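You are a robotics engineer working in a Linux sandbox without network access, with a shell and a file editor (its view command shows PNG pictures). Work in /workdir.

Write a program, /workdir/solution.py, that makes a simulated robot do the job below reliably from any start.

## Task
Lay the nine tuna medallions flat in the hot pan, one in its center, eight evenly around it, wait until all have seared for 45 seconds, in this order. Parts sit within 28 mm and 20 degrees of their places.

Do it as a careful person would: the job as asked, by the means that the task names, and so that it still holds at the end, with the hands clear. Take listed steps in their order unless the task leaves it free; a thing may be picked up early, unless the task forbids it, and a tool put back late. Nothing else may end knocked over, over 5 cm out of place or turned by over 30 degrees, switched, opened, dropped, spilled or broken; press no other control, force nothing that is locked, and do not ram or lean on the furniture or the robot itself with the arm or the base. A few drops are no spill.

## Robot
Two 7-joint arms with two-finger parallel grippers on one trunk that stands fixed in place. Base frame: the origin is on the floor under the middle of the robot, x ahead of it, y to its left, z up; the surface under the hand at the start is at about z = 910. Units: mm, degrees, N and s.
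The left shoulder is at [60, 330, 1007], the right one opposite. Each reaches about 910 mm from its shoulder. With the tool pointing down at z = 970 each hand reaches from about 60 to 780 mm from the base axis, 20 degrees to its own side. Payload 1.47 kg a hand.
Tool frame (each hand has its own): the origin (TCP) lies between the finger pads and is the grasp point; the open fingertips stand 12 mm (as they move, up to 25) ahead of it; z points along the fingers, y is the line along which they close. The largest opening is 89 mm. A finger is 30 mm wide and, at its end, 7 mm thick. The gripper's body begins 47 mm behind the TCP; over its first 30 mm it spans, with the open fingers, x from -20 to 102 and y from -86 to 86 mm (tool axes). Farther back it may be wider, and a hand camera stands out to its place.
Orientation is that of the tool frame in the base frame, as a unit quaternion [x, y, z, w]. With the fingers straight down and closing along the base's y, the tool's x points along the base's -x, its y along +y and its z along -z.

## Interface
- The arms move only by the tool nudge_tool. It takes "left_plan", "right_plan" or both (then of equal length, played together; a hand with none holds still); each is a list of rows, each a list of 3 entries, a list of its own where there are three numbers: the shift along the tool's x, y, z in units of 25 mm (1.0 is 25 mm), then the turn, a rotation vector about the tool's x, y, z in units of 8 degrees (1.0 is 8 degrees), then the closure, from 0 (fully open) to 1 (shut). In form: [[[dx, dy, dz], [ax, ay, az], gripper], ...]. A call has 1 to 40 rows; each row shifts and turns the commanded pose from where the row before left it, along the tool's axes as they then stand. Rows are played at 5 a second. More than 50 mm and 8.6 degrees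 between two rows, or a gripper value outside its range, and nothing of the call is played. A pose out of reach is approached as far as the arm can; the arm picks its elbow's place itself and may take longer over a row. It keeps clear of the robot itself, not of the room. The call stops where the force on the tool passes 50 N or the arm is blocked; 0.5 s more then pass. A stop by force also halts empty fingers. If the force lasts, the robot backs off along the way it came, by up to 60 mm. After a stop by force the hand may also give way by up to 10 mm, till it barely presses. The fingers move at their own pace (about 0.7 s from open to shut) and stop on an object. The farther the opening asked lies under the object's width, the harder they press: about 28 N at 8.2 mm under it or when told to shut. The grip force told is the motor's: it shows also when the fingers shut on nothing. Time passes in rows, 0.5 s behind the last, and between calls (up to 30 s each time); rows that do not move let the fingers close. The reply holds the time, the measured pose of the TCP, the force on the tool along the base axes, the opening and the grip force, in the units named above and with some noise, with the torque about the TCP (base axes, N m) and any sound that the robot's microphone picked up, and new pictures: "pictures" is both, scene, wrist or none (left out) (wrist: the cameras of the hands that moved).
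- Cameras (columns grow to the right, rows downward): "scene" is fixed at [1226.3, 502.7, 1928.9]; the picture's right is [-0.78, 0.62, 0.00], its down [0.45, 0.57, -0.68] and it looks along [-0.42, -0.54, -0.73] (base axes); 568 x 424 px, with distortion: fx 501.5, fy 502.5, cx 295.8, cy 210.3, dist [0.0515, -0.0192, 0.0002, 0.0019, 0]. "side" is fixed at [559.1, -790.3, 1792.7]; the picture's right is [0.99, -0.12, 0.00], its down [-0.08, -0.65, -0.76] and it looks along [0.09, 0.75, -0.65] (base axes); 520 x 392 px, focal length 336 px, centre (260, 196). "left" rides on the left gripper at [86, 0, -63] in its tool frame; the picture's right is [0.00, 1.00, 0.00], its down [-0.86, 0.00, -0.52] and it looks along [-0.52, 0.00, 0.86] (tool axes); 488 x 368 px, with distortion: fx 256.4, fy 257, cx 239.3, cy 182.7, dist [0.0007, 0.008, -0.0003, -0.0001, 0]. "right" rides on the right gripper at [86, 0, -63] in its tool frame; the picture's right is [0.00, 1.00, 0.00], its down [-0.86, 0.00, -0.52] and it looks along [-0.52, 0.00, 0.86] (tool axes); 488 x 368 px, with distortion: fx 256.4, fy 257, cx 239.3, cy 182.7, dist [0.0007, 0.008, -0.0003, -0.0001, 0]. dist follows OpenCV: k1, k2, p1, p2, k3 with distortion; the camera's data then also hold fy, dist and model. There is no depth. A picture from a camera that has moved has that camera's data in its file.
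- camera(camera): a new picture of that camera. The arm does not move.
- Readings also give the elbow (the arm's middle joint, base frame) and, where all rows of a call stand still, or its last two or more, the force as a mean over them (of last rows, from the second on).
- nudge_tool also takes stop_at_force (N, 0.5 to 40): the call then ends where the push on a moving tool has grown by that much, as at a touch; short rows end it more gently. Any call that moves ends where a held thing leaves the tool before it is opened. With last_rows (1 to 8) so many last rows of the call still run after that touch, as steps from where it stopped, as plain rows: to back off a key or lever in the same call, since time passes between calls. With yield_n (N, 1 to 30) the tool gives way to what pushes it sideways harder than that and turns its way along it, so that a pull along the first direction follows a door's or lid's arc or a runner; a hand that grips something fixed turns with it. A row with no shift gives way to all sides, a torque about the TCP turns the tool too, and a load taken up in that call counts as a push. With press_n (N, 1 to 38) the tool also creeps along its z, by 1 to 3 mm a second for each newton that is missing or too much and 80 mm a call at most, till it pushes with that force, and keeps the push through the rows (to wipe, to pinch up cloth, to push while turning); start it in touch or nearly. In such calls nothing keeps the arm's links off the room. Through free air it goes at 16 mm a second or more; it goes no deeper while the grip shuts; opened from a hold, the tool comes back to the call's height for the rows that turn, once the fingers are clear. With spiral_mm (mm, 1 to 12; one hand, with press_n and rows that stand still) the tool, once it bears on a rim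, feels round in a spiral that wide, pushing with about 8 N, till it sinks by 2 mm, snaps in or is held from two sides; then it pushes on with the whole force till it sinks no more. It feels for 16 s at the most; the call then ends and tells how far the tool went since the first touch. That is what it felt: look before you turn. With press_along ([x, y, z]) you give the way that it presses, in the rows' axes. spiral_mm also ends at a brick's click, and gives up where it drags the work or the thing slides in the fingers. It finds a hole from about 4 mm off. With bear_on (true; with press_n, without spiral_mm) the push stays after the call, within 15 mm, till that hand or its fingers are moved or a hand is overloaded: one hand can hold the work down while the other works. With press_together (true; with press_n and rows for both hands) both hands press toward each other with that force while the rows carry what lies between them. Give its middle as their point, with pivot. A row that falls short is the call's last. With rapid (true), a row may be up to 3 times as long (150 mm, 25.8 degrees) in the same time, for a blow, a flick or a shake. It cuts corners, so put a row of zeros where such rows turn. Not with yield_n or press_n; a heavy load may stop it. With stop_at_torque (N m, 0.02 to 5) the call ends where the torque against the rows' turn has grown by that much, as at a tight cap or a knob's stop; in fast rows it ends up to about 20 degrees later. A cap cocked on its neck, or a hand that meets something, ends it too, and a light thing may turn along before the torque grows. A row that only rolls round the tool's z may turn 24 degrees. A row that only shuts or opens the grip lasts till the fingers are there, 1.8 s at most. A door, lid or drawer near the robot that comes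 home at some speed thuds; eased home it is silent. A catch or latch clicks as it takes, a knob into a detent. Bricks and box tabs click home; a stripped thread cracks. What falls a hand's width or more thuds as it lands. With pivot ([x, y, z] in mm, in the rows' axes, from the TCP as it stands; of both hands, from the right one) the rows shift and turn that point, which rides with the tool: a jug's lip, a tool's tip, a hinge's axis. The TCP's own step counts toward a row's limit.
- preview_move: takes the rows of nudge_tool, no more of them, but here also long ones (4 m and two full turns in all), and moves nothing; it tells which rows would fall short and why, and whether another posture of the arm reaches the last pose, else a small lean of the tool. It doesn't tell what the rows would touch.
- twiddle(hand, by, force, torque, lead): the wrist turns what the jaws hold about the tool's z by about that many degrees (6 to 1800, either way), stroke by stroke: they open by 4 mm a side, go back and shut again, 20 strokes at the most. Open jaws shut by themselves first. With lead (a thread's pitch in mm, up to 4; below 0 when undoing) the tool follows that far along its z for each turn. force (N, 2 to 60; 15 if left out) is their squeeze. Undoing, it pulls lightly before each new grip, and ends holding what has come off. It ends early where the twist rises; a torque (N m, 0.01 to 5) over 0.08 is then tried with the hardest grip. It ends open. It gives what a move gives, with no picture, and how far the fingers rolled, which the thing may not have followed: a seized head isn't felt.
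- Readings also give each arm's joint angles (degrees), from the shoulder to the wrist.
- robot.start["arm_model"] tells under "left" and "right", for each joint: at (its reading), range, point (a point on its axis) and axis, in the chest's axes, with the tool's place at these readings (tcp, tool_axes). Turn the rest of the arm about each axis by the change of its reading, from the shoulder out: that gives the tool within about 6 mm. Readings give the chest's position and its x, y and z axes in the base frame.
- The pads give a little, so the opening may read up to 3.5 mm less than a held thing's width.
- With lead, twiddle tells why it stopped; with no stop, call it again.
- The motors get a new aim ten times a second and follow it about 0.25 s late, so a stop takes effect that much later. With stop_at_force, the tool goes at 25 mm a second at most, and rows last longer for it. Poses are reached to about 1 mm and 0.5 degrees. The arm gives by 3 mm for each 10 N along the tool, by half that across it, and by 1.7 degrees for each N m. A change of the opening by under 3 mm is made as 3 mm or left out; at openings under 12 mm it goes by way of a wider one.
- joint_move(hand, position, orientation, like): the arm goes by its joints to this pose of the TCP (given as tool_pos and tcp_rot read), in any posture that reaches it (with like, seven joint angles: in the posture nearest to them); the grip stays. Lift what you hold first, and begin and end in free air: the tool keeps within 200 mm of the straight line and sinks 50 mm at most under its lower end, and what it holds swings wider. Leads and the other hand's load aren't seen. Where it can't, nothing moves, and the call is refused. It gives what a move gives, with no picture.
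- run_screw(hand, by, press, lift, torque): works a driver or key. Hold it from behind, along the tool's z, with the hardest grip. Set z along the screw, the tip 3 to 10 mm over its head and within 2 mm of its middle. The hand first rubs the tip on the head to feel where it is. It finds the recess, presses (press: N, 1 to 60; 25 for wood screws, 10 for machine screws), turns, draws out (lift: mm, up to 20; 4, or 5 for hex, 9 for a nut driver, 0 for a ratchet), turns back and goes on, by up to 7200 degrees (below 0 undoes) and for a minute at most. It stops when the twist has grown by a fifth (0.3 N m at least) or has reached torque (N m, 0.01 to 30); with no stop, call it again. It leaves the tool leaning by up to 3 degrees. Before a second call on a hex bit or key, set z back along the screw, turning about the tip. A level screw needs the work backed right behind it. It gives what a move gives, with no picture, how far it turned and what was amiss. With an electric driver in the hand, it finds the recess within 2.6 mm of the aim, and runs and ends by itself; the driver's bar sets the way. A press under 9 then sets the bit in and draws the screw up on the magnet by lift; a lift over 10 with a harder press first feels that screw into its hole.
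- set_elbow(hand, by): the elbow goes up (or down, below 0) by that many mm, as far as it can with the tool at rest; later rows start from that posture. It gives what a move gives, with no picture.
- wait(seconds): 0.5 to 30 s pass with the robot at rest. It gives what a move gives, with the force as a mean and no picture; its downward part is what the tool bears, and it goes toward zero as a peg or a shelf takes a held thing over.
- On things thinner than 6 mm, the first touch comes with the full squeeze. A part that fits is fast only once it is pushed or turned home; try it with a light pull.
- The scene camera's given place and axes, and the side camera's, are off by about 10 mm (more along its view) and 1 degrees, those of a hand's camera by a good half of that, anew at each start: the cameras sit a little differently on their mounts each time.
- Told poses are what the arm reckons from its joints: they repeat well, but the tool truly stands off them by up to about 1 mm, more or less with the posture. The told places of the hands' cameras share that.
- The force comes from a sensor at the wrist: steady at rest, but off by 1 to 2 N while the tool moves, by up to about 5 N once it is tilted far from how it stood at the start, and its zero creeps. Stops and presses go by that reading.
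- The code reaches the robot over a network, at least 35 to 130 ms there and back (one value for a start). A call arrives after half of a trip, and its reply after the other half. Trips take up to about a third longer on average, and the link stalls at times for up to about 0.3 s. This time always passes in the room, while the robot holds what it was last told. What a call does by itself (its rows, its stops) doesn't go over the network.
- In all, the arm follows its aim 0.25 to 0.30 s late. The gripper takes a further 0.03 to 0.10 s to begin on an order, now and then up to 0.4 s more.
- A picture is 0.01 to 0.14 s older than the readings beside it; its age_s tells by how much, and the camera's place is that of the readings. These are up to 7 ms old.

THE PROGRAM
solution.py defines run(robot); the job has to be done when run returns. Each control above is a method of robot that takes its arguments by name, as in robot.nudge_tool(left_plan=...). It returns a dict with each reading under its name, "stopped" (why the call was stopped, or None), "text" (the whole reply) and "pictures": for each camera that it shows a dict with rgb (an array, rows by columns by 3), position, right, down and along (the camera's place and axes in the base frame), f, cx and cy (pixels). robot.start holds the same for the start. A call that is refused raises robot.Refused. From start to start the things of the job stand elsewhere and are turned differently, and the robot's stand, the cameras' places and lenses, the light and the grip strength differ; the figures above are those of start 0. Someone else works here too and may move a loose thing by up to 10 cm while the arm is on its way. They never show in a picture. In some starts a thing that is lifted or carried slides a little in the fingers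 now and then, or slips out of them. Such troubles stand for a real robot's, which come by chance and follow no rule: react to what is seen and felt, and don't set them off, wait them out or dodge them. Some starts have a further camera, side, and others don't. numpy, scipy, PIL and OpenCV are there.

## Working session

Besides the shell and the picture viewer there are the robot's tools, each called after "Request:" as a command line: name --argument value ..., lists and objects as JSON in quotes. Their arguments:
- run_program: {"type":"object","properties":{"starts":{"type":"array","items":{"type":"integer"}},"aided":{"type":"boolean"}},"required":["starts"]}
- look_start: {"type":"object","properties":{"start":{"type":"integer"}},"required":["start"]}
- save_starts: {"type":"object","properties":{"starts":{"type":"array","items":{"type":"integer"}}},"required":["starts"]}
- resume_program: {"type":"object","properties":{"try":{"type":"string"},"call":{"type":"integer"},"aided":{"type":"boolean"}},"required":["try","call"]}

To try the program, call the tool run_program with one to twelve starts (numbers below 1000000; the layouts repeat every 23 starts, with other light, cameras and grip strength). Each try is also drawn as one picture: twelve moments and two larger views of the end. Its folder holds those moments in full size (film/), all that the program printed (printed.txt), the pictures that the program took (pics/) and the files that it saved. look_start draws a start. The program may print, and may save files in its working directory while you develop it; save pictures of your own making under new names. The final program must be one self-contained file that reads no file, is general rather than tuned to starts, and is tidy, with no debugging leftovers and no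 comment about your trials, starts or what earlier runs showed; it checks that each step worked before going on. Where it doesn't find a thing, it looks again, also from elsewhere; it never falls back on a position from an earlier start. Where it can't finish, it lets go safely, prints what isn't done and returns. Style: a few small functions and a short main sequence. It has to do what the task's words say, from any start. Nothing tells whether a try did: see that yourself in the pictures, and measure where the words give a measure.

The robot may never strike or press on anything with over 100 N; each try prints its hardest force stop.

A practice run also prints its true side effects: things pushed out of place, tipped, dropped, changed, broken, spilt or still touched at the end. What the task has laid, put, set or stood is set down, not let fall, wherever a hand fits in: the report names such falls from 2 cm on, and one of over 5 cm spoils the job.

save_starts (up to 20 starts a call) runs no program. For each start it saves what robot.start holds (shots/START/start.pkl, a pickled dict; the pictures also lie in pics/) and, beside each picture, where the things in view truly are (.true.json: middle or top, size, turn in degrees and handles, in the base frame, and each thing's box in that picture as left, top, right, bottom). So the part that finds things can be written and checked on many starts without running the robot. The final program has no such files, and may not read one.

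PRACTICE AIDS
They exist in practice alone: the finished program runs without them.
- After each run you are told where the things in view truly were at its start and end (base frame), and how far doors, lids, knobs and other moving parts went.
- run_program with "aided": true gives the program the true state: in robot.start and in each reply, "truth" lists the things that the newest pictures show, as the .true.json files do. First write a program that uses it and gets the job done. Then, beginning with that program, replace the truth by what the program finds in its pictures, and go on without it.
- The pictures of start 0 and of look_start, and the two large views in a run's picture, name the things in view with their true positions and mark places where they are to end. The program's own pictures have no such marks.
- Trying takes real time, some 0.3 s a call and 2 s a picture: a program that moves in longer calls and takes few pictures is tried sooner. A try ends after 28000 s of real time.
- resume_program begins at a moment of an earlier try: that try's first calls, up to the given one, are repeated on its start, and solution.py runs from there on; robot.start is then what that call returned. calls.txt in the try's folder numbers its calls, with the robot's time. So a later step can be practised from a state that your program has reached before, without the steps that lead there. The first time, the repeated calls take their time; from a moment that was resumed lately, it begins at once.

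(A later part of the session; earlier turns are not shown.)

```bash
cd /workdir; mkdir -p v; cat > mont.py <<'E'
import pickle,numpy as np,cv2,sys
def tile(s):
    d=pickle.load(open(f'shots/{s}/start.pkl','rb'))
    ims=[]
    for c in ['scene','side','left','right']:
        im=d['pictures'][c]['rgb'] if c in d['pictures'] else np.zeros((360,480,3),np.uint8)
        im=cv2.resize(im,(480,360)).copy(); cv2.putText(im,f'{s} {c}',(5,20),0,.6,(255,255,0),2); ims.append(im)
    return np.hstack(ims)
cv2.imwrite(sys.argv[1],np.vstack([tile(int(s)) for s in sys.argv[2:]])[...,::-1])
E
python mont.py v/m1.png 0 1 8 11; python mont.py v/m2.png 19 34 16 22
python -c "
import pickle,cv2
d=pickle.load(open('shots/0/start.pkl','rb'))
cv2.imwrite('v/s0.png',cv2.resize(d['pictures']['scene']['rgb'],None,fx=3,fy=3,interpolation=cv2.INTER_CUBIC)[...,::-1])
for s in range(40):
    d=pickle.load(open(f'shots/{s}/start.pkl','rb'))
    print(s,[(c,p['position'].round().tolist(),p['rgb'].shape[:2],p['f']) for c,p in d['pictures'].items() if c!='right'])
"
```

```text
0 [('scene', [1226.0, 503.0, 1929.0], (424, 568), 501.5), ('left', [270.0, 164.0, 1323.0], (368, 488), 256.4), ('side', [559.0, -790.0, 1793.0], (392, 520), 336.2)]
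1 [('scene', [1248.0, 453.0, 1984.0], (424, 568), 527.7), ('left', [228.0, 234.0, 1303.0], (368, 488), 256.4), ('side', [702.0, -534.0, 1964.0], (392, 520), 374.2)]
2 [('scene', [1547.0, 401.0, 1642.0], (424, 568), 514.2), ('left', [272.0, 157.0, 1264.0], (368, 488), 256.4), ('side', [1313.0, -642.0, 1640.0], (392, 520), 435.3)]
3 [('scene', [1108.0, 604.0, 2003.0], (424, 568), 468.2), ('left', [198.0, 271.0, 1358.0], (368, 488), 256.4), ('side', [1243.0, -94.0, 2002.0], (392, 520), 296.1)]
4 [('scene', [1692.0, 408.0, 2052.0], (424, 568), 574.1), ('left', [204.0, 137.0, 1353.0], (368, 488), 256.4), ('side', [706.0, 885.0, 1824.0], (392, 520), 437.3)]
5 [('scene', [1236.0, 332.0, 1996.0], (424, 568), 515.2), ('left', [262.0, 177.0, 1335.0], (368, 488), 256.4), ('side', [691.0, -586.0, 1996.0], (392, 520), 353.9)]
6 [('scene', [1331.0, 7.0, 1958.0], (424, 568), 342.6), ('left', [248.0, 206.0, 1300.0], (368, 488), 256.4), ('side', [1178.0, -665.0, 2177.0], (392, 520), 537.8)]
7 [('scene', [691.0, -759.0, 1849.0], (424, 568), 368.1), ('left', [258.0, 185.0, 1263.0], (368, 488), 256.4), ('side', [1348.0, 92.0, 1960.0], (392, 520), 353.7)]
8 [('scene', [995.0, 719.0, 1876.0], (424, 568), 313.0), ('left', [296.0, 89.0, 1295.0], (368, 488), 256.4), ('side', [961.0, -429.0, 1876.0], (392, 520), 410.9)]
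9 [('scene', [682.0, -872.0, 1702.0], (424, 568), 356.0), ('left', [186.0, 171.0, 1351.0], (368, 488), 256.4), ('side', [1287.0, 744.0, 1683.0], (392, 520), 435.3)]
10 [('scene', [1596.0, 40.0, 1667.0], (424, 568), 453.2), ('left', [276.0, 148.0, 1274.0], (368, 488), 256.4), ('side', [1026.0, 924.0, 1669.0], (392, 520), 449.0)]
11 [('scene', [1354.0, 435.0, 1750.0], (424, 568), 449.5), ('left', [230.0, 60.0, 1316.0], (368, 488), 256.4), ('side', [939.0, -714.0, 2106.0], (392, 520), 538.5)]
12 [('scene', [1441.0, 95.0, 1871.0], (424, 568), 400.2), ('left', [262.0, 181.0, 1309.0], (368, 488), 256.4), ('side', [2240.0, 136.0, 2048.0], (392, 520), 538.5)]
13 [('scene', [1487.0, 426.0, 1683.0], (424, 568), 512.8), ('left', [216.0, 104.0, 1338.0], (368, 488), 256.4), ('side', [1542.0, -285.0, 1681.0], (392, 520), 356.8)]
14 [('scene', [1303.0, 76.0, 1995.0], (424, 568), 385.4), ('left', [220.0, 100.0, 1356.0], (368, 488), 256.4), ('side', [830.0, 642.0, 1995.0], (392, 520), 415.6)]
15 [('scene', [1187.0, -531.0, 1866.0], (424, 568), 399.0), ('left', [288.0, 116.0, 1277.0], (368, 488), 256.4), ('side', [929.0, 641.0, 1996.0], (392, 520), 448.2)]
16 [('scene', [1470.0, 204.0, 1796.0], (424, 568), 542.3), ('left', [297.0, 85.0, 1255.0], (368, 488), 256.4), ('side', [990.0, 581.0, 1941.0], (392, 520), 426.9)]
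17 [('scene', [1661.0, 70.0, 2141.0], (424, 568), 548.4), ('left', [284.0, 126.0, 1312.0], (368, 488), 256.4), ('side', [1053.0, 453.0, 2001.0], (392, 520), 435.4)]
18 [('scene', [1056.0, -517.0, 1873.0], (424, 568), 414.7), ('left', [245.0, 209.0, 1323.0], (368, 488), 256.4), ('side', [1329.0, 553.0, 1875.0], (392, 520), 490.8)]
19 [('scene', [1434.0, 359.0, 1676.0], (424, 568), 438.3), ('left', [233.0, 31.0, 1228.0], (368, 488), 256.4), ('side', [1111.0, -522.0, 1676.0], (392, 520), 421.8)]
20 [('scene', [1095.0, 523.0, 1977.0], (424, 568), 471.9), ('left', [214.0, 117.0, 1323.0], (368, 488), 256.4), ('side', [1546.0, 68.0, 2250.0], (392, 520), 462.9)]
21 [('scene', [980.0, 816.0, 1838.0], (424, 568), 476.1), ('left', [281.0, 138.0, 1249.0], (368, 488), 256.4), ('side', [1475.0, 36.0, 1837.0], (392, 520), 362.1)]
22 [('scene', [1584.0, -18.0, 1686.0], (424, 568), 461.5), ('left', [289.0, 112.0, 1277.0], (368, 488), 256.4), ('side', [1036.0, -893.0, 1686.0], (392, 520), 412.4)]
23 [('scene', [1524.0, 432.0, 1658.0], (424, 568), 511.8), ('left', [265.0, 174.0, 1268.0], (368, 488), 256.4), ('side', [675.0, -836.0, 1739.0], (392, 520), 335.5)]
24 [('scene', [1580.0, -27.0, 1666.0], (424, 568), 409.4), ('left', [173.0, 190.0, 1293.0], (368, 488), 256.4), ('side', [1090.0, -500.0, 1874.0], (392, 520), 384.9)]
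25 [('scene', [902.0, -631.0, 1933.0], (424, 568), 422.3), ('left', [220.0, 96.0, 1340.0], (368, 488), 256.4), ('side', [953.0, 720.0, 1934.0], (392, 520), 448.4)]
26 [('scene', [1462.0, -283.0, 1705.0], (424, 568), 390.6), ('left', [212.0, 252.0, 1264.0], (368, 488), 256.4), ('side', [557.0, -760.0, 1707.0], (392, 520), 323.6)]
27 [('scene', [1326.0, -608.0, 1662.0], (424, 568), 436.1), ('left', [269.0, 165.0, 1269.0], (368, 488), 256.4), ('side', [658.0, -669.0, 1933.0], (392, 520), 348.3)]
28 [('scene', [1441.0, 388.0, 2276.0], (424, 568), 574.1), ('left', [273.0, 154.0, 1266.0], (368, 488), 256.4), ('side', [1117.0, -399.0, 1992.0], (392, 520), 330.4)]
29 [('scene', [1452.0, -53.0, 1830.0], (424, 568), 365.1), ('left', [243.0, 211.0, 1251.0], (368, 488), 256.4), ('side', [826.0, 799.0, 1979.0], (392, 520), 490.1)]
30 [('scene', [754.0, -757.0, 1845.0], (424, 568), 373.1), ('left', [245.0, 210.0, 1326.0], (368, 488), 256.4), ('side', [540.0, 869.0, 1845.0], (392, 520), 464.9)]
31 [('scene', [1254.0, -283.0, 1772.0], (424, 568), 435.5), ('left', [222.0, 85.0, 1352.0], (368, 488), 256.4), ('side', [1266.0, 578.0, 1771.0], (392, 520), 353.9)]
32 [('scene', [1298.0, -506.0, 1799.0], (424, 568), 375.8), ('left', [274.0, 155.0, 1288.0], (368, 488), 256.4), ('side', [710.0, -801.0, 1800.0], (392, 520), 339.7)]
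33 [('scene', [1445.0, -450.0, 1675.0], (424, 568), 382.9), ('left', [217.0, 100.0, 1328.0], (368, 488), 256.4), ('side', [811.0, 982.0, 1677.0], (392, 520), 445.1)]
34 [('scene', [1262.0, 150.0, 2063.0], (424, 568), 425.8), ('left', [298.0, 76.0, 1251.0], (368, 488), 256.4), ('side', [1554.0, 678.0, 2076.0], (392, 520), 504.0)]
35 [('scene', [1346.0, -187.0, 1924.0], (424, 568), 332.9), ('left', [272.0, 157.0, 1288.0], (368, 488), 256.4), ('side', [608.0, 865.0, 1847.0], (392, 520), 459.8)]
36 [('scene', [902.0, -879.0, 1706.0], (424, 568), 379.8), ('left', [299.0, 76.0, 1228.0], (368, 488), 256.4), ('side', [1475.0, 236.0, 1798.0], (392, 520), 493.4)]
37 [('scene', [1287.0, -75.0, 2006.0], (424, 568), 322.7), ('left', [291.0, 107.0, 1248.0], (368, 488), 256.4), ('side', [1167.0, -668.0, 2289.0], (392, 520), 511.2)]
38 [('scene', [1223.0, 385.0, 1988.0], (424, 568), 510.0), ('left', [212.0, 118.0, 1357.0], (368, 488), 256.4), ('side', [1241.0, -393.0, 1920.0], (392, 520), 306.1)]
39 [('scene', [1515.0, -119.0, 1781.0], (424, 568), 387.5), ('left', [297.0, 81.0, 1248.0], (368, 488), 256.4), ('side', [1056.0, 717.0, 1783.0], (392, 520), 433.3)]
```

View /workdir/v/m1.png

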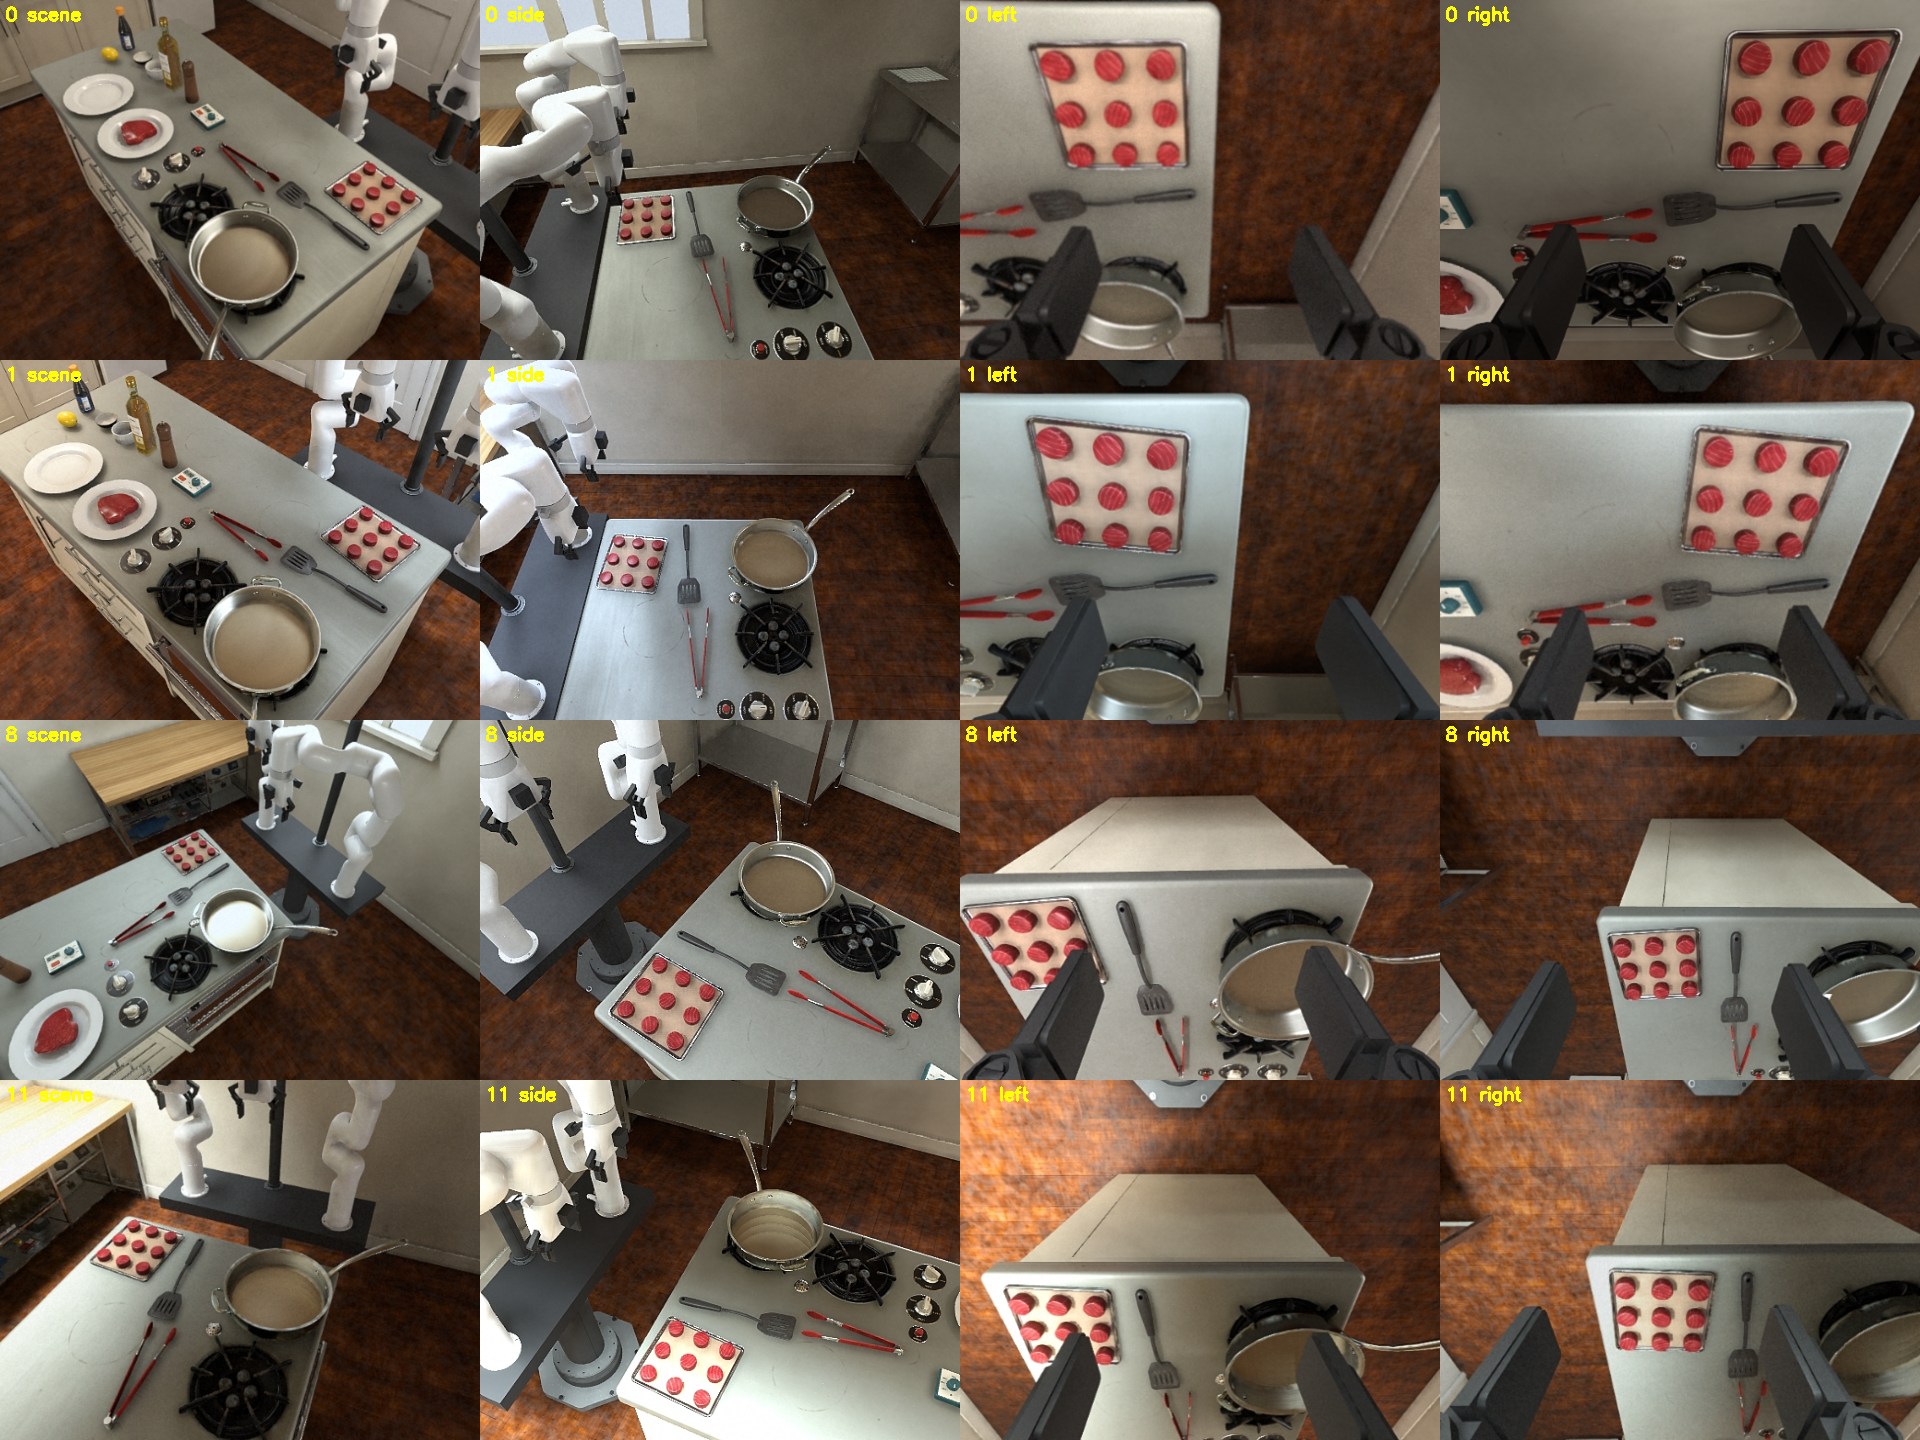

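View /workdir/v/m2.png

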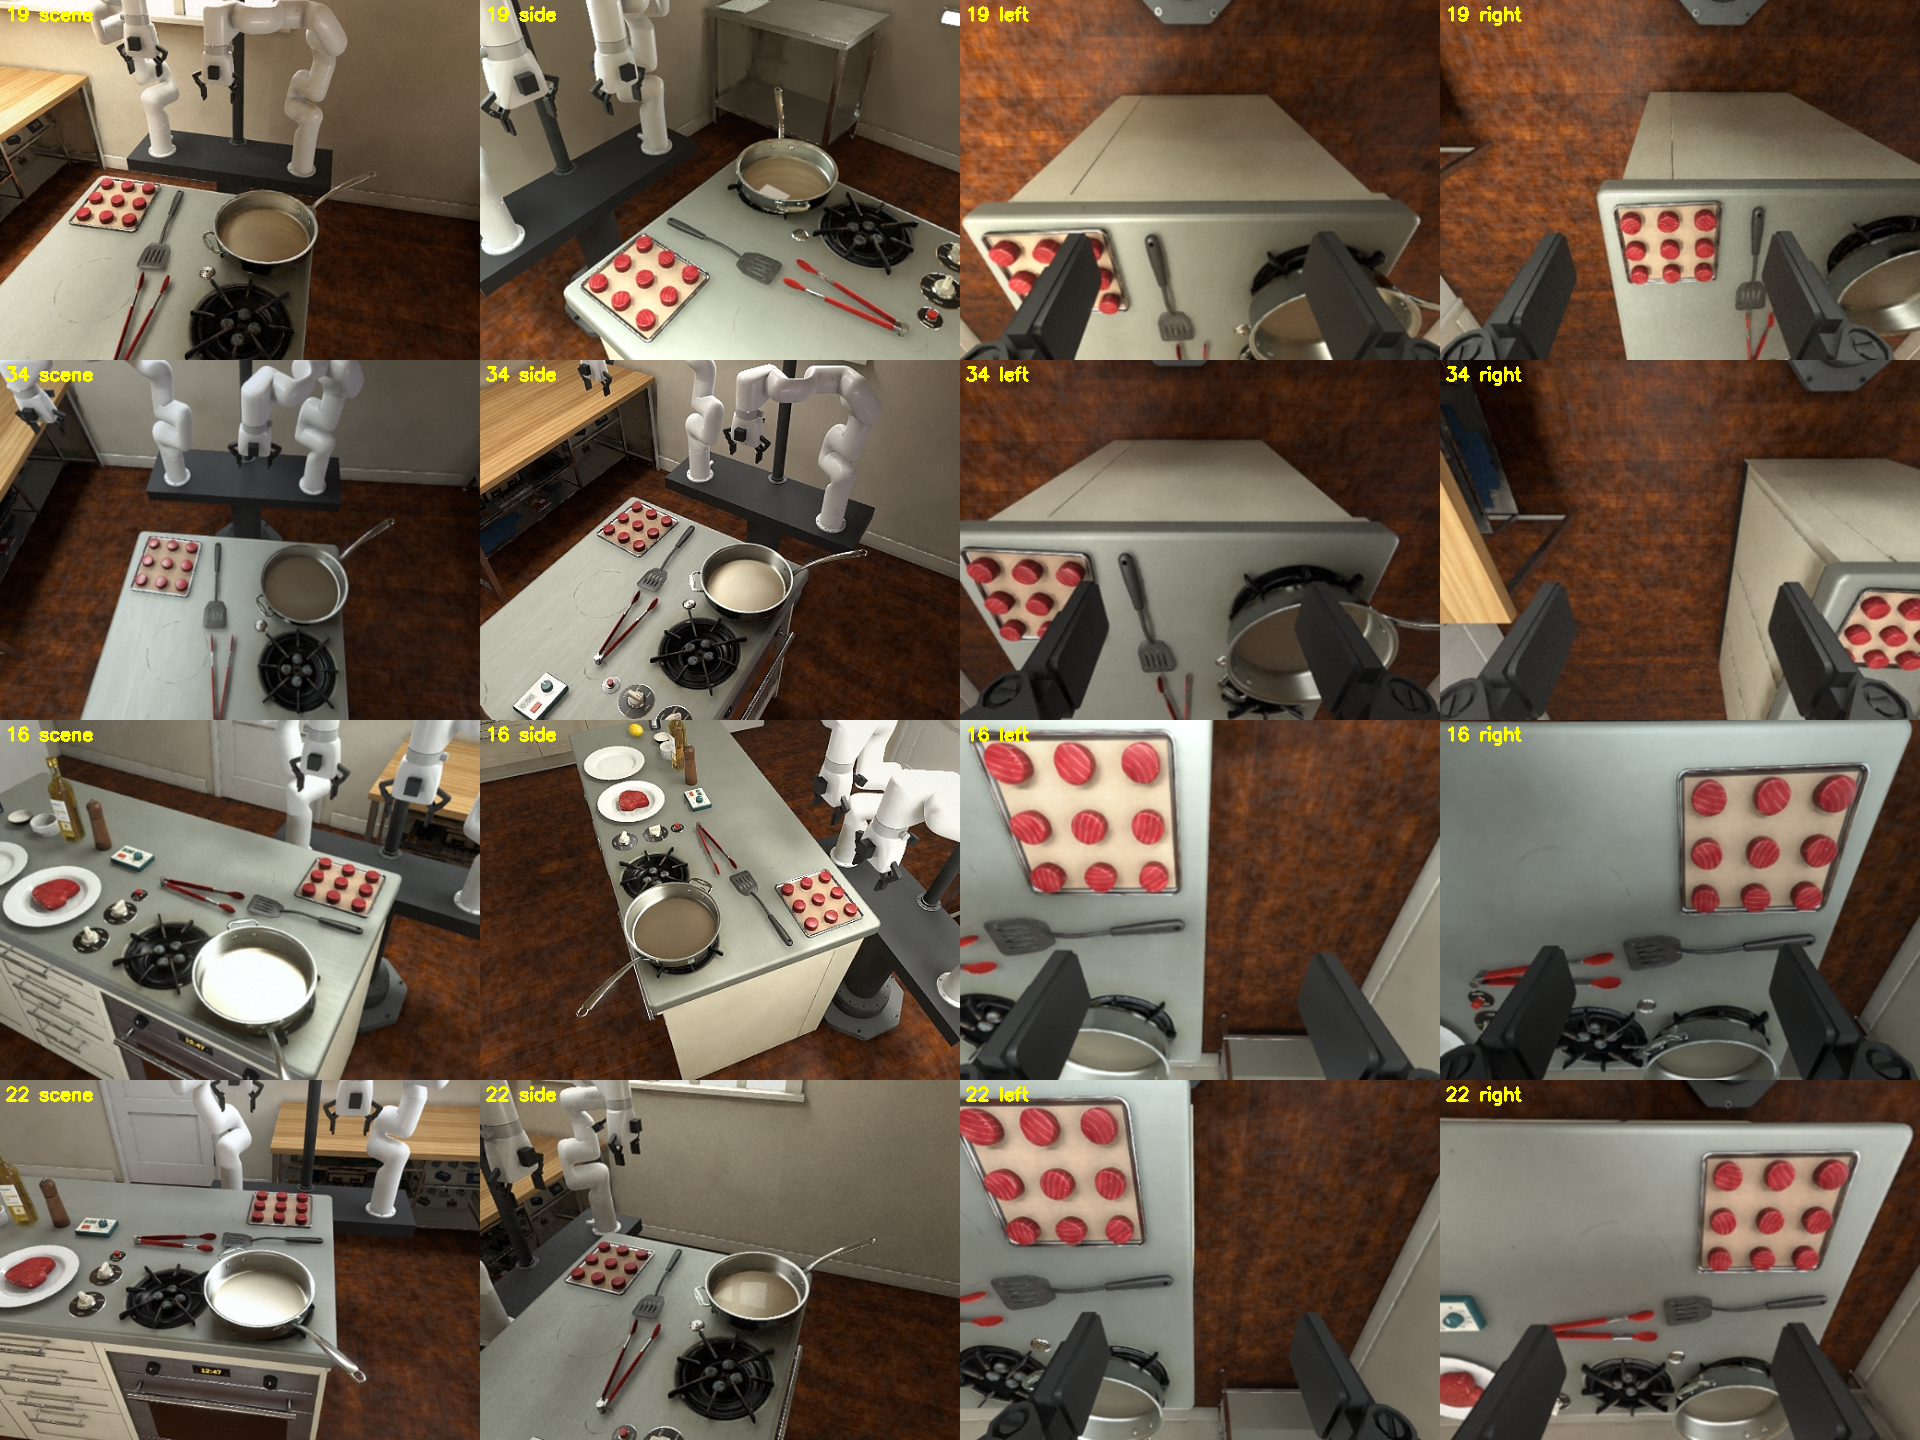

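View /workdir/v/s0.png

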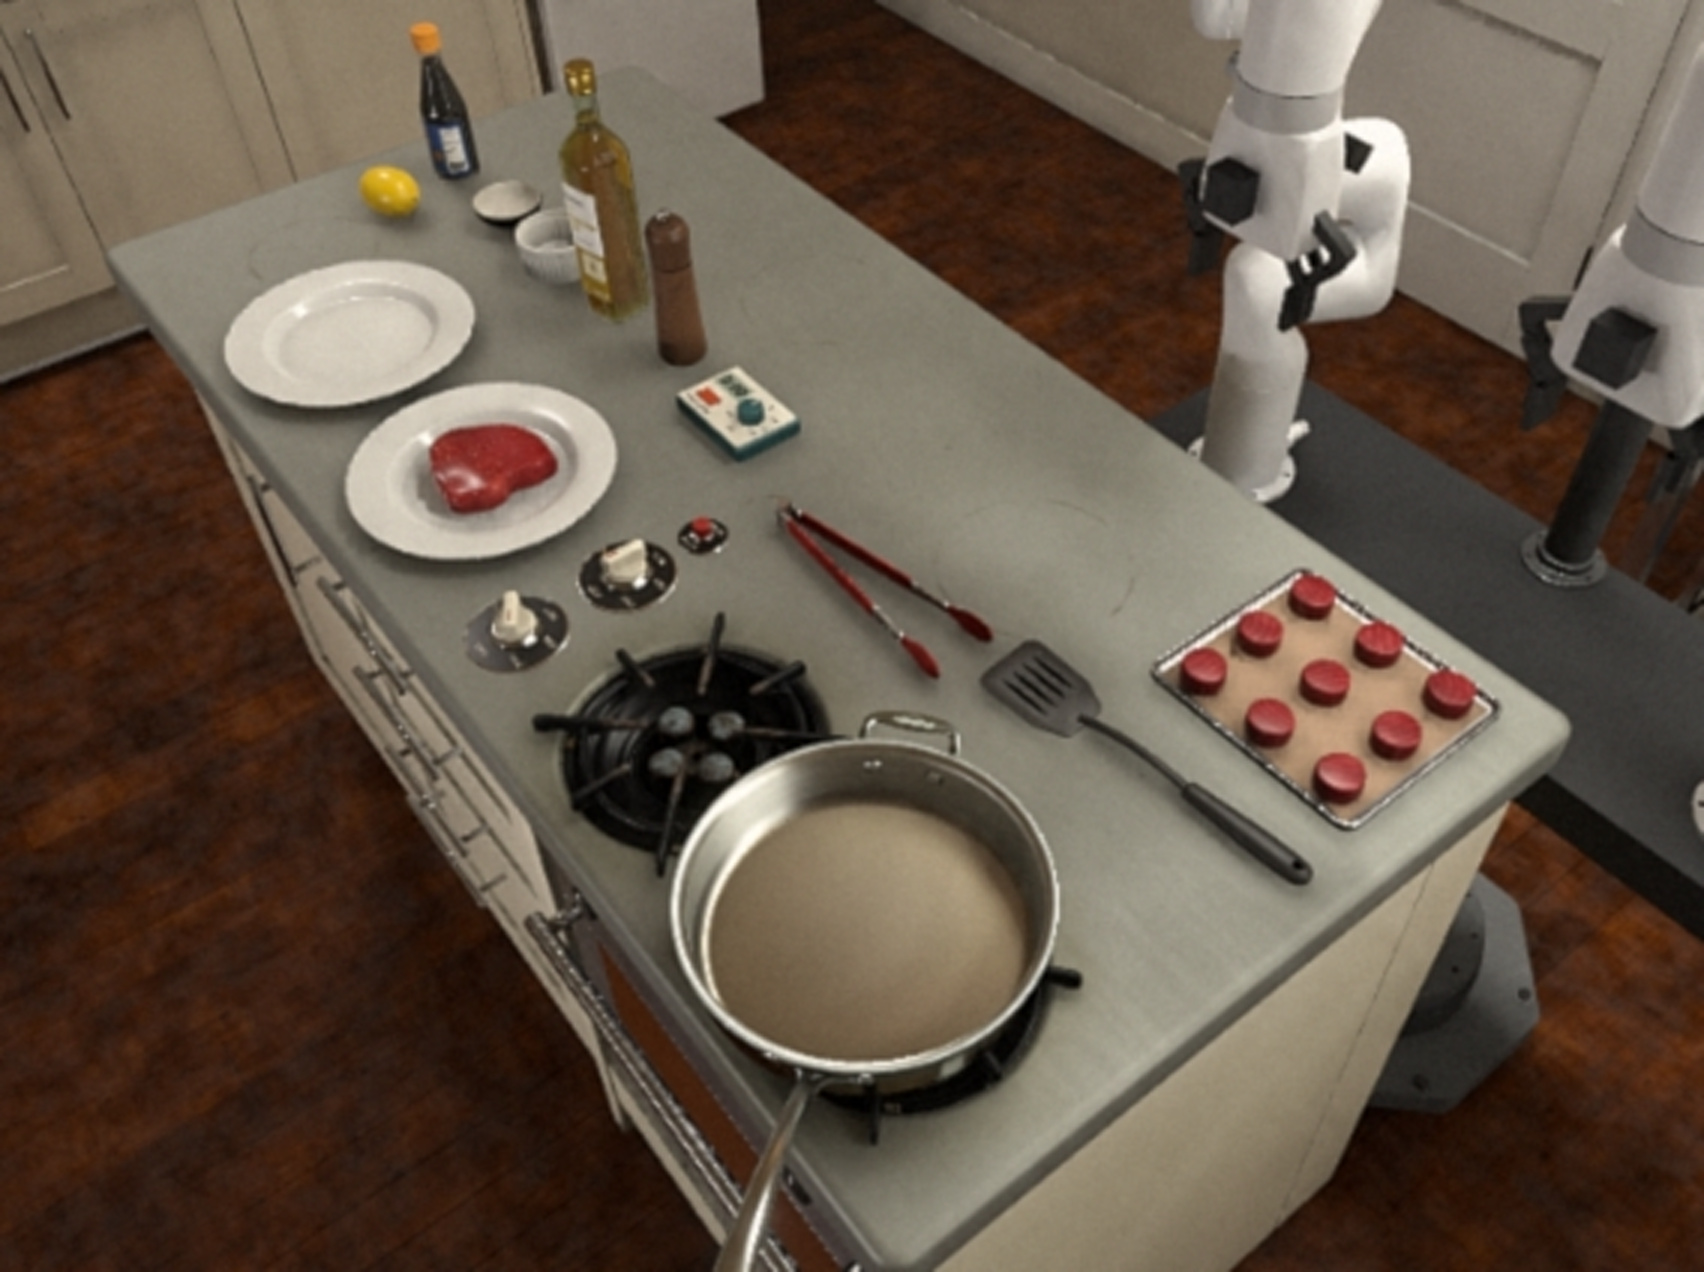

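Request:
look_start --start 8

```text
t: 0.0
left_tool_pos: [381.6, 88.6, 1232.0]
left_tcp_rot: [-0.001, 1.0, 0.0, -0.001]
left_force: [0.0, 0.0, 0.0]
left_torque: [0.0, 0.0, 0.0]
left_gripper_width: 88.8
left_gripper_force: 0.2
left_joint angles: [31.7, -6.0, 4.6, 78.8, 0.6, 107.2, -143.5]
left_elbow: [76.0, 314.8, 1303.8]
right_tool_pos: [267.1, -178.0, 1293.8]
right_tcp_rot: [0.001, 1.0, 0.0, 0.001]
right_force: [0.0, 0.0, 0.0]
right_torque: [0.0, 0.0, 0.0]
right_gripper_width: 88.8
right_gripper_force: 0.1
right_joint angles: [55.0, -24.7, -10.0, 82.6, -4.9, 121.6, -136.7]
right_elbow: [24.1, -397.0, 1294.9]
chest position: [0.1, 0.0, 1006.9]
chest axes: [[1.0, -0.0004, 0.0], [0.0004, 1.0, 0.0], [0.0, 0.0, 1.0]]
pictures: runs/003_start8/pics/000_scene.png, runs/003_start8/pics/000_right.png, runs/003_start8/pics/000_left.png, runs/003_start8/pics/000_side.png
```

```bash
cd /workdir; python -c "
import pickle,cv2,numpy as np,json
ims=[]
for s,c in [(0,'side'),(16,'scene'),(19,'side'),(22,'side'),(11,'side'),(9,'side')]:
    d=pickle.load(open(f'shots/{s}/start.pkl','rb'))
    t=[t for t in json.load(open(f'shots/{s}/pics/000_{c}.true.json'))['things'] if t['name']=='saute pan'][0]
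    l,tp,r,b=t['box']; cx,cy=(l+r)/2,(tp+b)/2; h=max(r-l,b-tp)/2+15
    im=cv2.getRectSubPix(d['pictures'][c]['rgb'],(int(2*h),int(2*h)),(cx,cy))
    ims.append(cv2.resize(im,(600,600),interpolation=cv2.INTER_CUBIC))
cv2.imwrite('v/pans.png',np.vstack([np.hstack(ims[:3]),np.hstack(ims[3:])])[...,::-1])
"
```

```text
(no output)
```

View /workdir/v/pans.png

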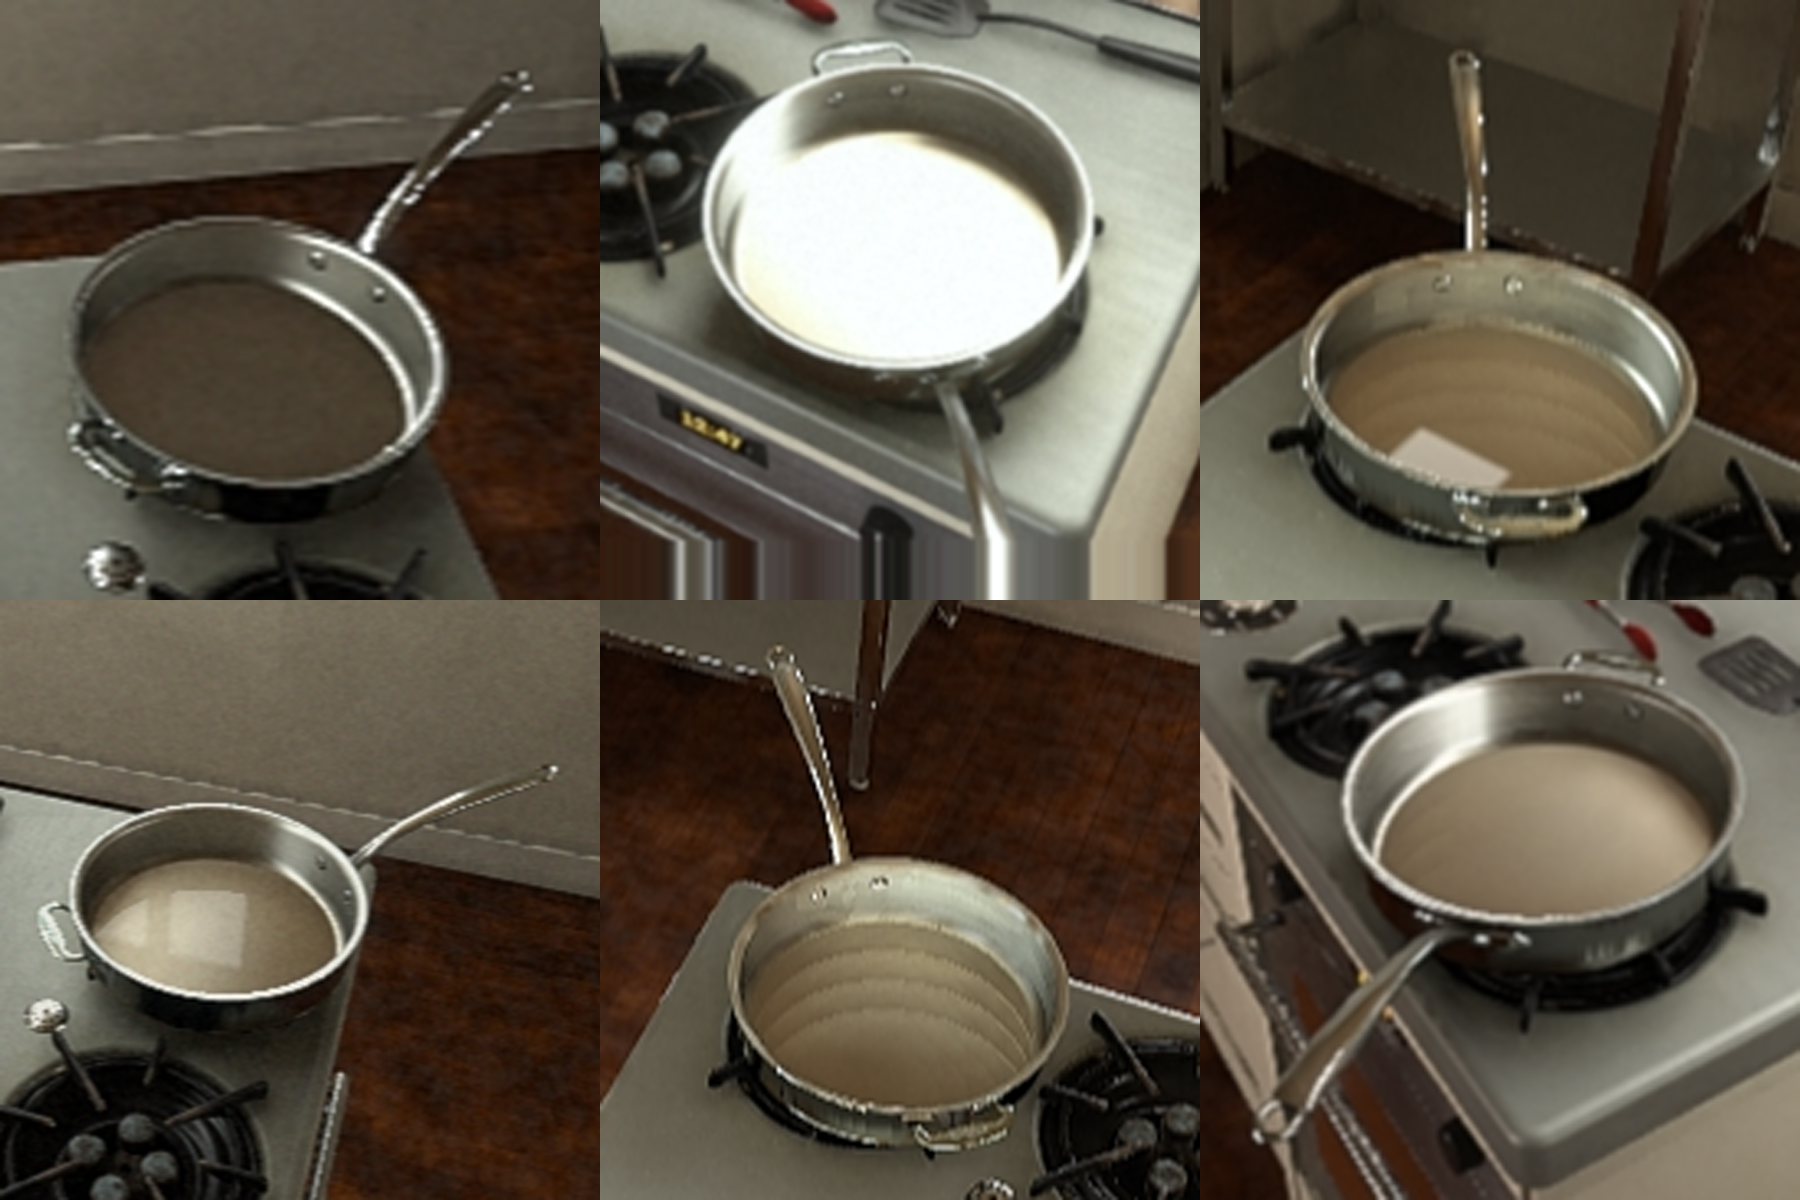

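View /workdir/runs/003_start8/pics/000_side.png

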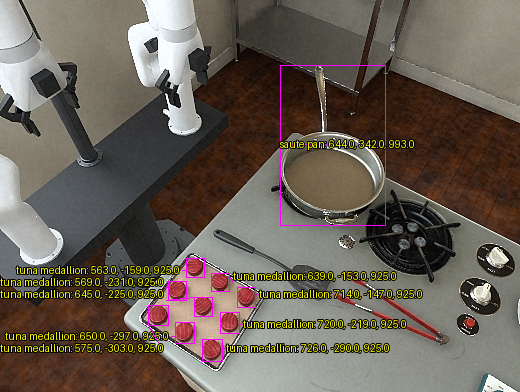

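```bash
cd /workdir; cat > lib.py <<'E'
import pickle,json,glob,numpy as np,cv2
def load(s): return pickle.load(open(f'shots/{s}/start.pkl','rb'))
def truth(s):
    th={}
    for f in glob.glob(f'shots/{s}/pics/*.true.json'):
        for t in json.load(open(f))['things']: th[(t['name'],tuple(t['centre']))]=t
    return list(th.values())
def project(p,P):
    d=np.asarray(P,float)-p['position']
    z=d@p['along']; x=d@p['right']/z; y=d@p['down']/z
    k1,k2,p1,p2,k3=p.get('dist',[0]*5)
    r=x*x+y*y; g=1+r*(k1+r*(k2+r*k3))
    u=x*g+2*p1*x*y+p2*(r+2*x*x); v=y*g+p1*(r+2*y*y)+2*p2*x*y
    return np.stack([p['cx']+p['f']*u,p['cy']+p.get('fy',p['f'])*v],-1)
E
cat > fitpan.py <<'E'
from lib import *
from scipy.ndimage import map_coordinates,gaussian_filter
import itertools
data=[]
for s in range(40):
    d=load(s); t=[t for t in truth(s) if t['name']=='saute pan'][0]
    for c in ['scene','side']:
        p=d['pictures'][c]; g=np.log(p['rgb'].mean(2)+20)
        data.append((p,gaussian_filter(g,1)-gaussian_filter(g,3),t))
a=np.linspace(0,2*np.pi,90,endpoint=False)
res=[]
for off,z,R in itertools.product(range(80,111,3),range(985,1016,5),range(130,145,3)):
    sc=0
    for p,g,t in data:
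        y=np.radians(t['yaw']); c=np.array(t['centre'][:2])-off*np.array([np.cos(y),np.sin(y)])
        uv=project(p,np.c_[c[0]+R*np.cos(a),c[1]+R*np.sin(a),z+0*a])
        sc+=map_coordinates(g,uv.T[::-1],order=1).mean()
    res.append((sc,off,z,R))
for r in sorted(res)[::-1][:12]:print(r)
E
python fitpan.py; for s in $(seq 0 39); do cat shots/$s/pics/*.true.json | grep -o '"name": "[a-z ]*"'; done | sort | uniq -c
```

```text
(np.float64(2.425967475488434), 98, 990, 133)
(np.float64(2.2825189544994053), 104, 1015, 136)
(np.float64(2.2816128646335), 101, 995, 133)
(np.float64(2.2687921269655598), 98, 990, 136)
(np.float64(2.2659121756152927), 101, 1000, 133)
(np.float64(2.2503289136469986), 95, 990, 133)
(np.float64(2.250139906276289), 101, 990, 133)
(np.float64(2.2298388713436044), 98, 995, 133)
(np.float64(2.227004183899246), 101, 990, 136)
(np.float64(2.2248462476276862), 107, 1015, 136)
(np.float64(2.2235727896947135), 95, 990, 136)
(np.float64(2.2160496027564416), 101, 995, 136)
      4 "name": "burner grate"
    144 "name": "medallion tray"
    160 "name": "saute pan"
     84 "name": "tongs"
   1440 "name": "tuna medallion"
    132 "name": "turner"
```

```bash
cd /workdir; cat > fitpan.py <<'E'
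from lib import *
from scipy.ndimage import map_coordinates,gaussian_filter
import itertools
a=np.linspace(0,2*np.pi,120,endpoint=False)
rows=[];rhs=[];Rs=[]
for s in range(40):
    d=load(s); t=[t for t in truth(s) if t['name']=='saute pan'][0]
    y=np.radians(t['yaw']); e=np.array([np.cos(y),np.sin(y)]);n=np.array([-e[1],e[0]]); c0=np.array(t['centre'][:2])-100*e
    for cam in ['scene','side']:
        p=d['pictures'][cam]; g=np.log(p['rgb'].mean(2)+20); g=np.clip(gaussian_filter(g,.7)-gaussian_filter(g,2),-.1,.1)
        G=np.array(list(itertools.product(range(-50,51,2),range(-50,51,2),range(130,145,2))))
        P=np.stack([c0[0]+G[:,:1]+G[:,2:]*np.cos(a),c0[1]+G[:,1:2]+G[:,2:]*np.sin(a),np.full((len(G),len(a)),1000.)],-1)
        uv=project(p,P); sc=map_coordinates(g,[uv[...,1],uv[...,0]],order=1).mean(1)
        b=G[sc.argmax()]; c=np.r_[c0+b[:2],1000]; Rs.append(b[2])
        ray=c-p['position']; sl=ray[:2]/ray[2]
        # true centre(z) = c + sl*dz = centre - off*e + side*n
        for k in range(2):
            rows.append([-e[k],n[k],-sl[k]]); rhs.append(c[k]-t['centre'][k])
x,*_=np.linalg.lstsq(np.array(rows),np.array(rhs),rcond=None);print(x,np.std(np.array(rows)@x-rhs),np.mean(Rs),np.std(Rs))
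E
python fitpan.py
```

```text
[99.01760678 -0.43003639 -4.04993056] 13.620616568921285 138.725 2.4340039030371337
```

```bash
cd /workdir; cat > base.py <<'E'
import numpy as np, cv2, pickle
from scipy.spatial.transform import Rotation as Rot
def orient(az,tilt):
    """fingers lean by tilt from straight down toward azimuth az; camera on the az side"""
    a,t=np.radians([az,tilt]); h=np.array([np.cos(a),np.sin(a),0]); up=np.array([0,0,1.])
    z=h*np.sin(t)-up*np.cos(t); x=h*np.cos(t)+up*np.sin(t)
    return Rot.from_matrix(np.c_[x,np.cross(z,x),z])
class Arm:
    def __init__(s,robot,side):
        s.robot=robot;s.side=side;s.r=robot.start;s.g=0
    def __getitem__(s,k): return np.array(s.r[s.side+'_'+k])
    @property
    def pos(s): return s['tool_pos']
    @property
    def rot(s): return Rot.from_quat(s['tcp_rot'])
    def rows(s,ways,step=45,ang=8):
        p,R=s.pos,s.rot;rows=[]
        for q,Q in ways:
            q=np.array(q,float); Q=R if Q is None else Q
            rv=(R.inv()*Q).as_rotvec(degrees=True)
            n=max(1,int(np.ceil(max(np.linalg.norm(q-p)/step,np.linalg.norm(rv)/ang))))
            for i in range(n):
                Ri=R*Rot.from_rotvec(rv*i/n,degrees=True)
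                rows.append([(Ri.inv().apply((q-p)/n)/25).tolist(),(rv/n/8).tolist(),s.g])
            p,R=q,Q
        return rows
    def go(s,*ways,step=45,ang=8,**k):
        rows=s.rows(ways,step,ang)
        for i in range(0,len(rows),40):
            s.r=s.robot.nudge_tool(**{s.side+'_plan':rows[i:i+40]},**k)
            if s.r['stopped']:break
        s.show(np.round(s.pos-ways[-1][0],1)); return s.r
    def grip(s,w,n=1,**k):
        s.g=float(np.clip(1-w/89,0,1))
        s.r=s.robot.nudge_tool(**{s.side+'_plan':[[[0,0,0],[0,0,0],s.g]]*n},**k); s.show(f'grip {w}')
    def show(s,m=''):
        print(s.r['t'],s.side,m,'pos',s.pos,'F',s['force'],'w',s['gripper_width'],s['gripper_force'],'q',s['joint angles'].round().astype(int),s.r['stopped'] or '')
    def jm(s,p,R,**k):
        s.r=s.robot.joint_move(hand=s.side,position=list(map(float,p)),orientation=R.as_quat().tolist(),**k); s.show('jm')
E
cat base.py - > solution.py <<'E'
def run(robot):
    print(robot.start.get('truth'))
    a=Arm(robot,'right')
    for az in (100,-100):
        print(robot.preview_move(right_plan=a.rows([(a.pos,orient(az,0)),(a.pos,orient(20,0))]))['text'])
    a.jm([400,-140,1200],orient(20,0),like=[55,-10,-20,85,-5,105,20])
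    print(a.r['text'])
    a.go(([420,-36,1050],orient(20,0)),pictures='wrist')
    a.go(([650,-80,1180],orient(22,45)),pictures='both')
    for tilt in (30,45,55,65):
        for z in (1030,):
            a.go(([760,-47,z+30],orient(22,tilt)))
            e=np.array([np.cos(np.radians(22)),np.sin(np.radians(22)),0]); S=np.array([60,-330,960])
            print(tilt,robot.preview_move(right_plan=a.rows([(S+e*d,None) for d in range(790,930,10)],step=200))['text'])
    a.go((S+e*850+[0,0,60],orient(22,55)))
    for d in (870,880,890,900,910):
        a.go((S+e*d+[0,0,60],orient(22,55))); print((a.rot.inv()*orient(22,55)).as_rotvec(degrees=True))
    print(a.r['text'])
    robot.camera(camera='side');robot.camera(camera='right');robot.camera(camera='scene')
E
```

```text
(no output)
```

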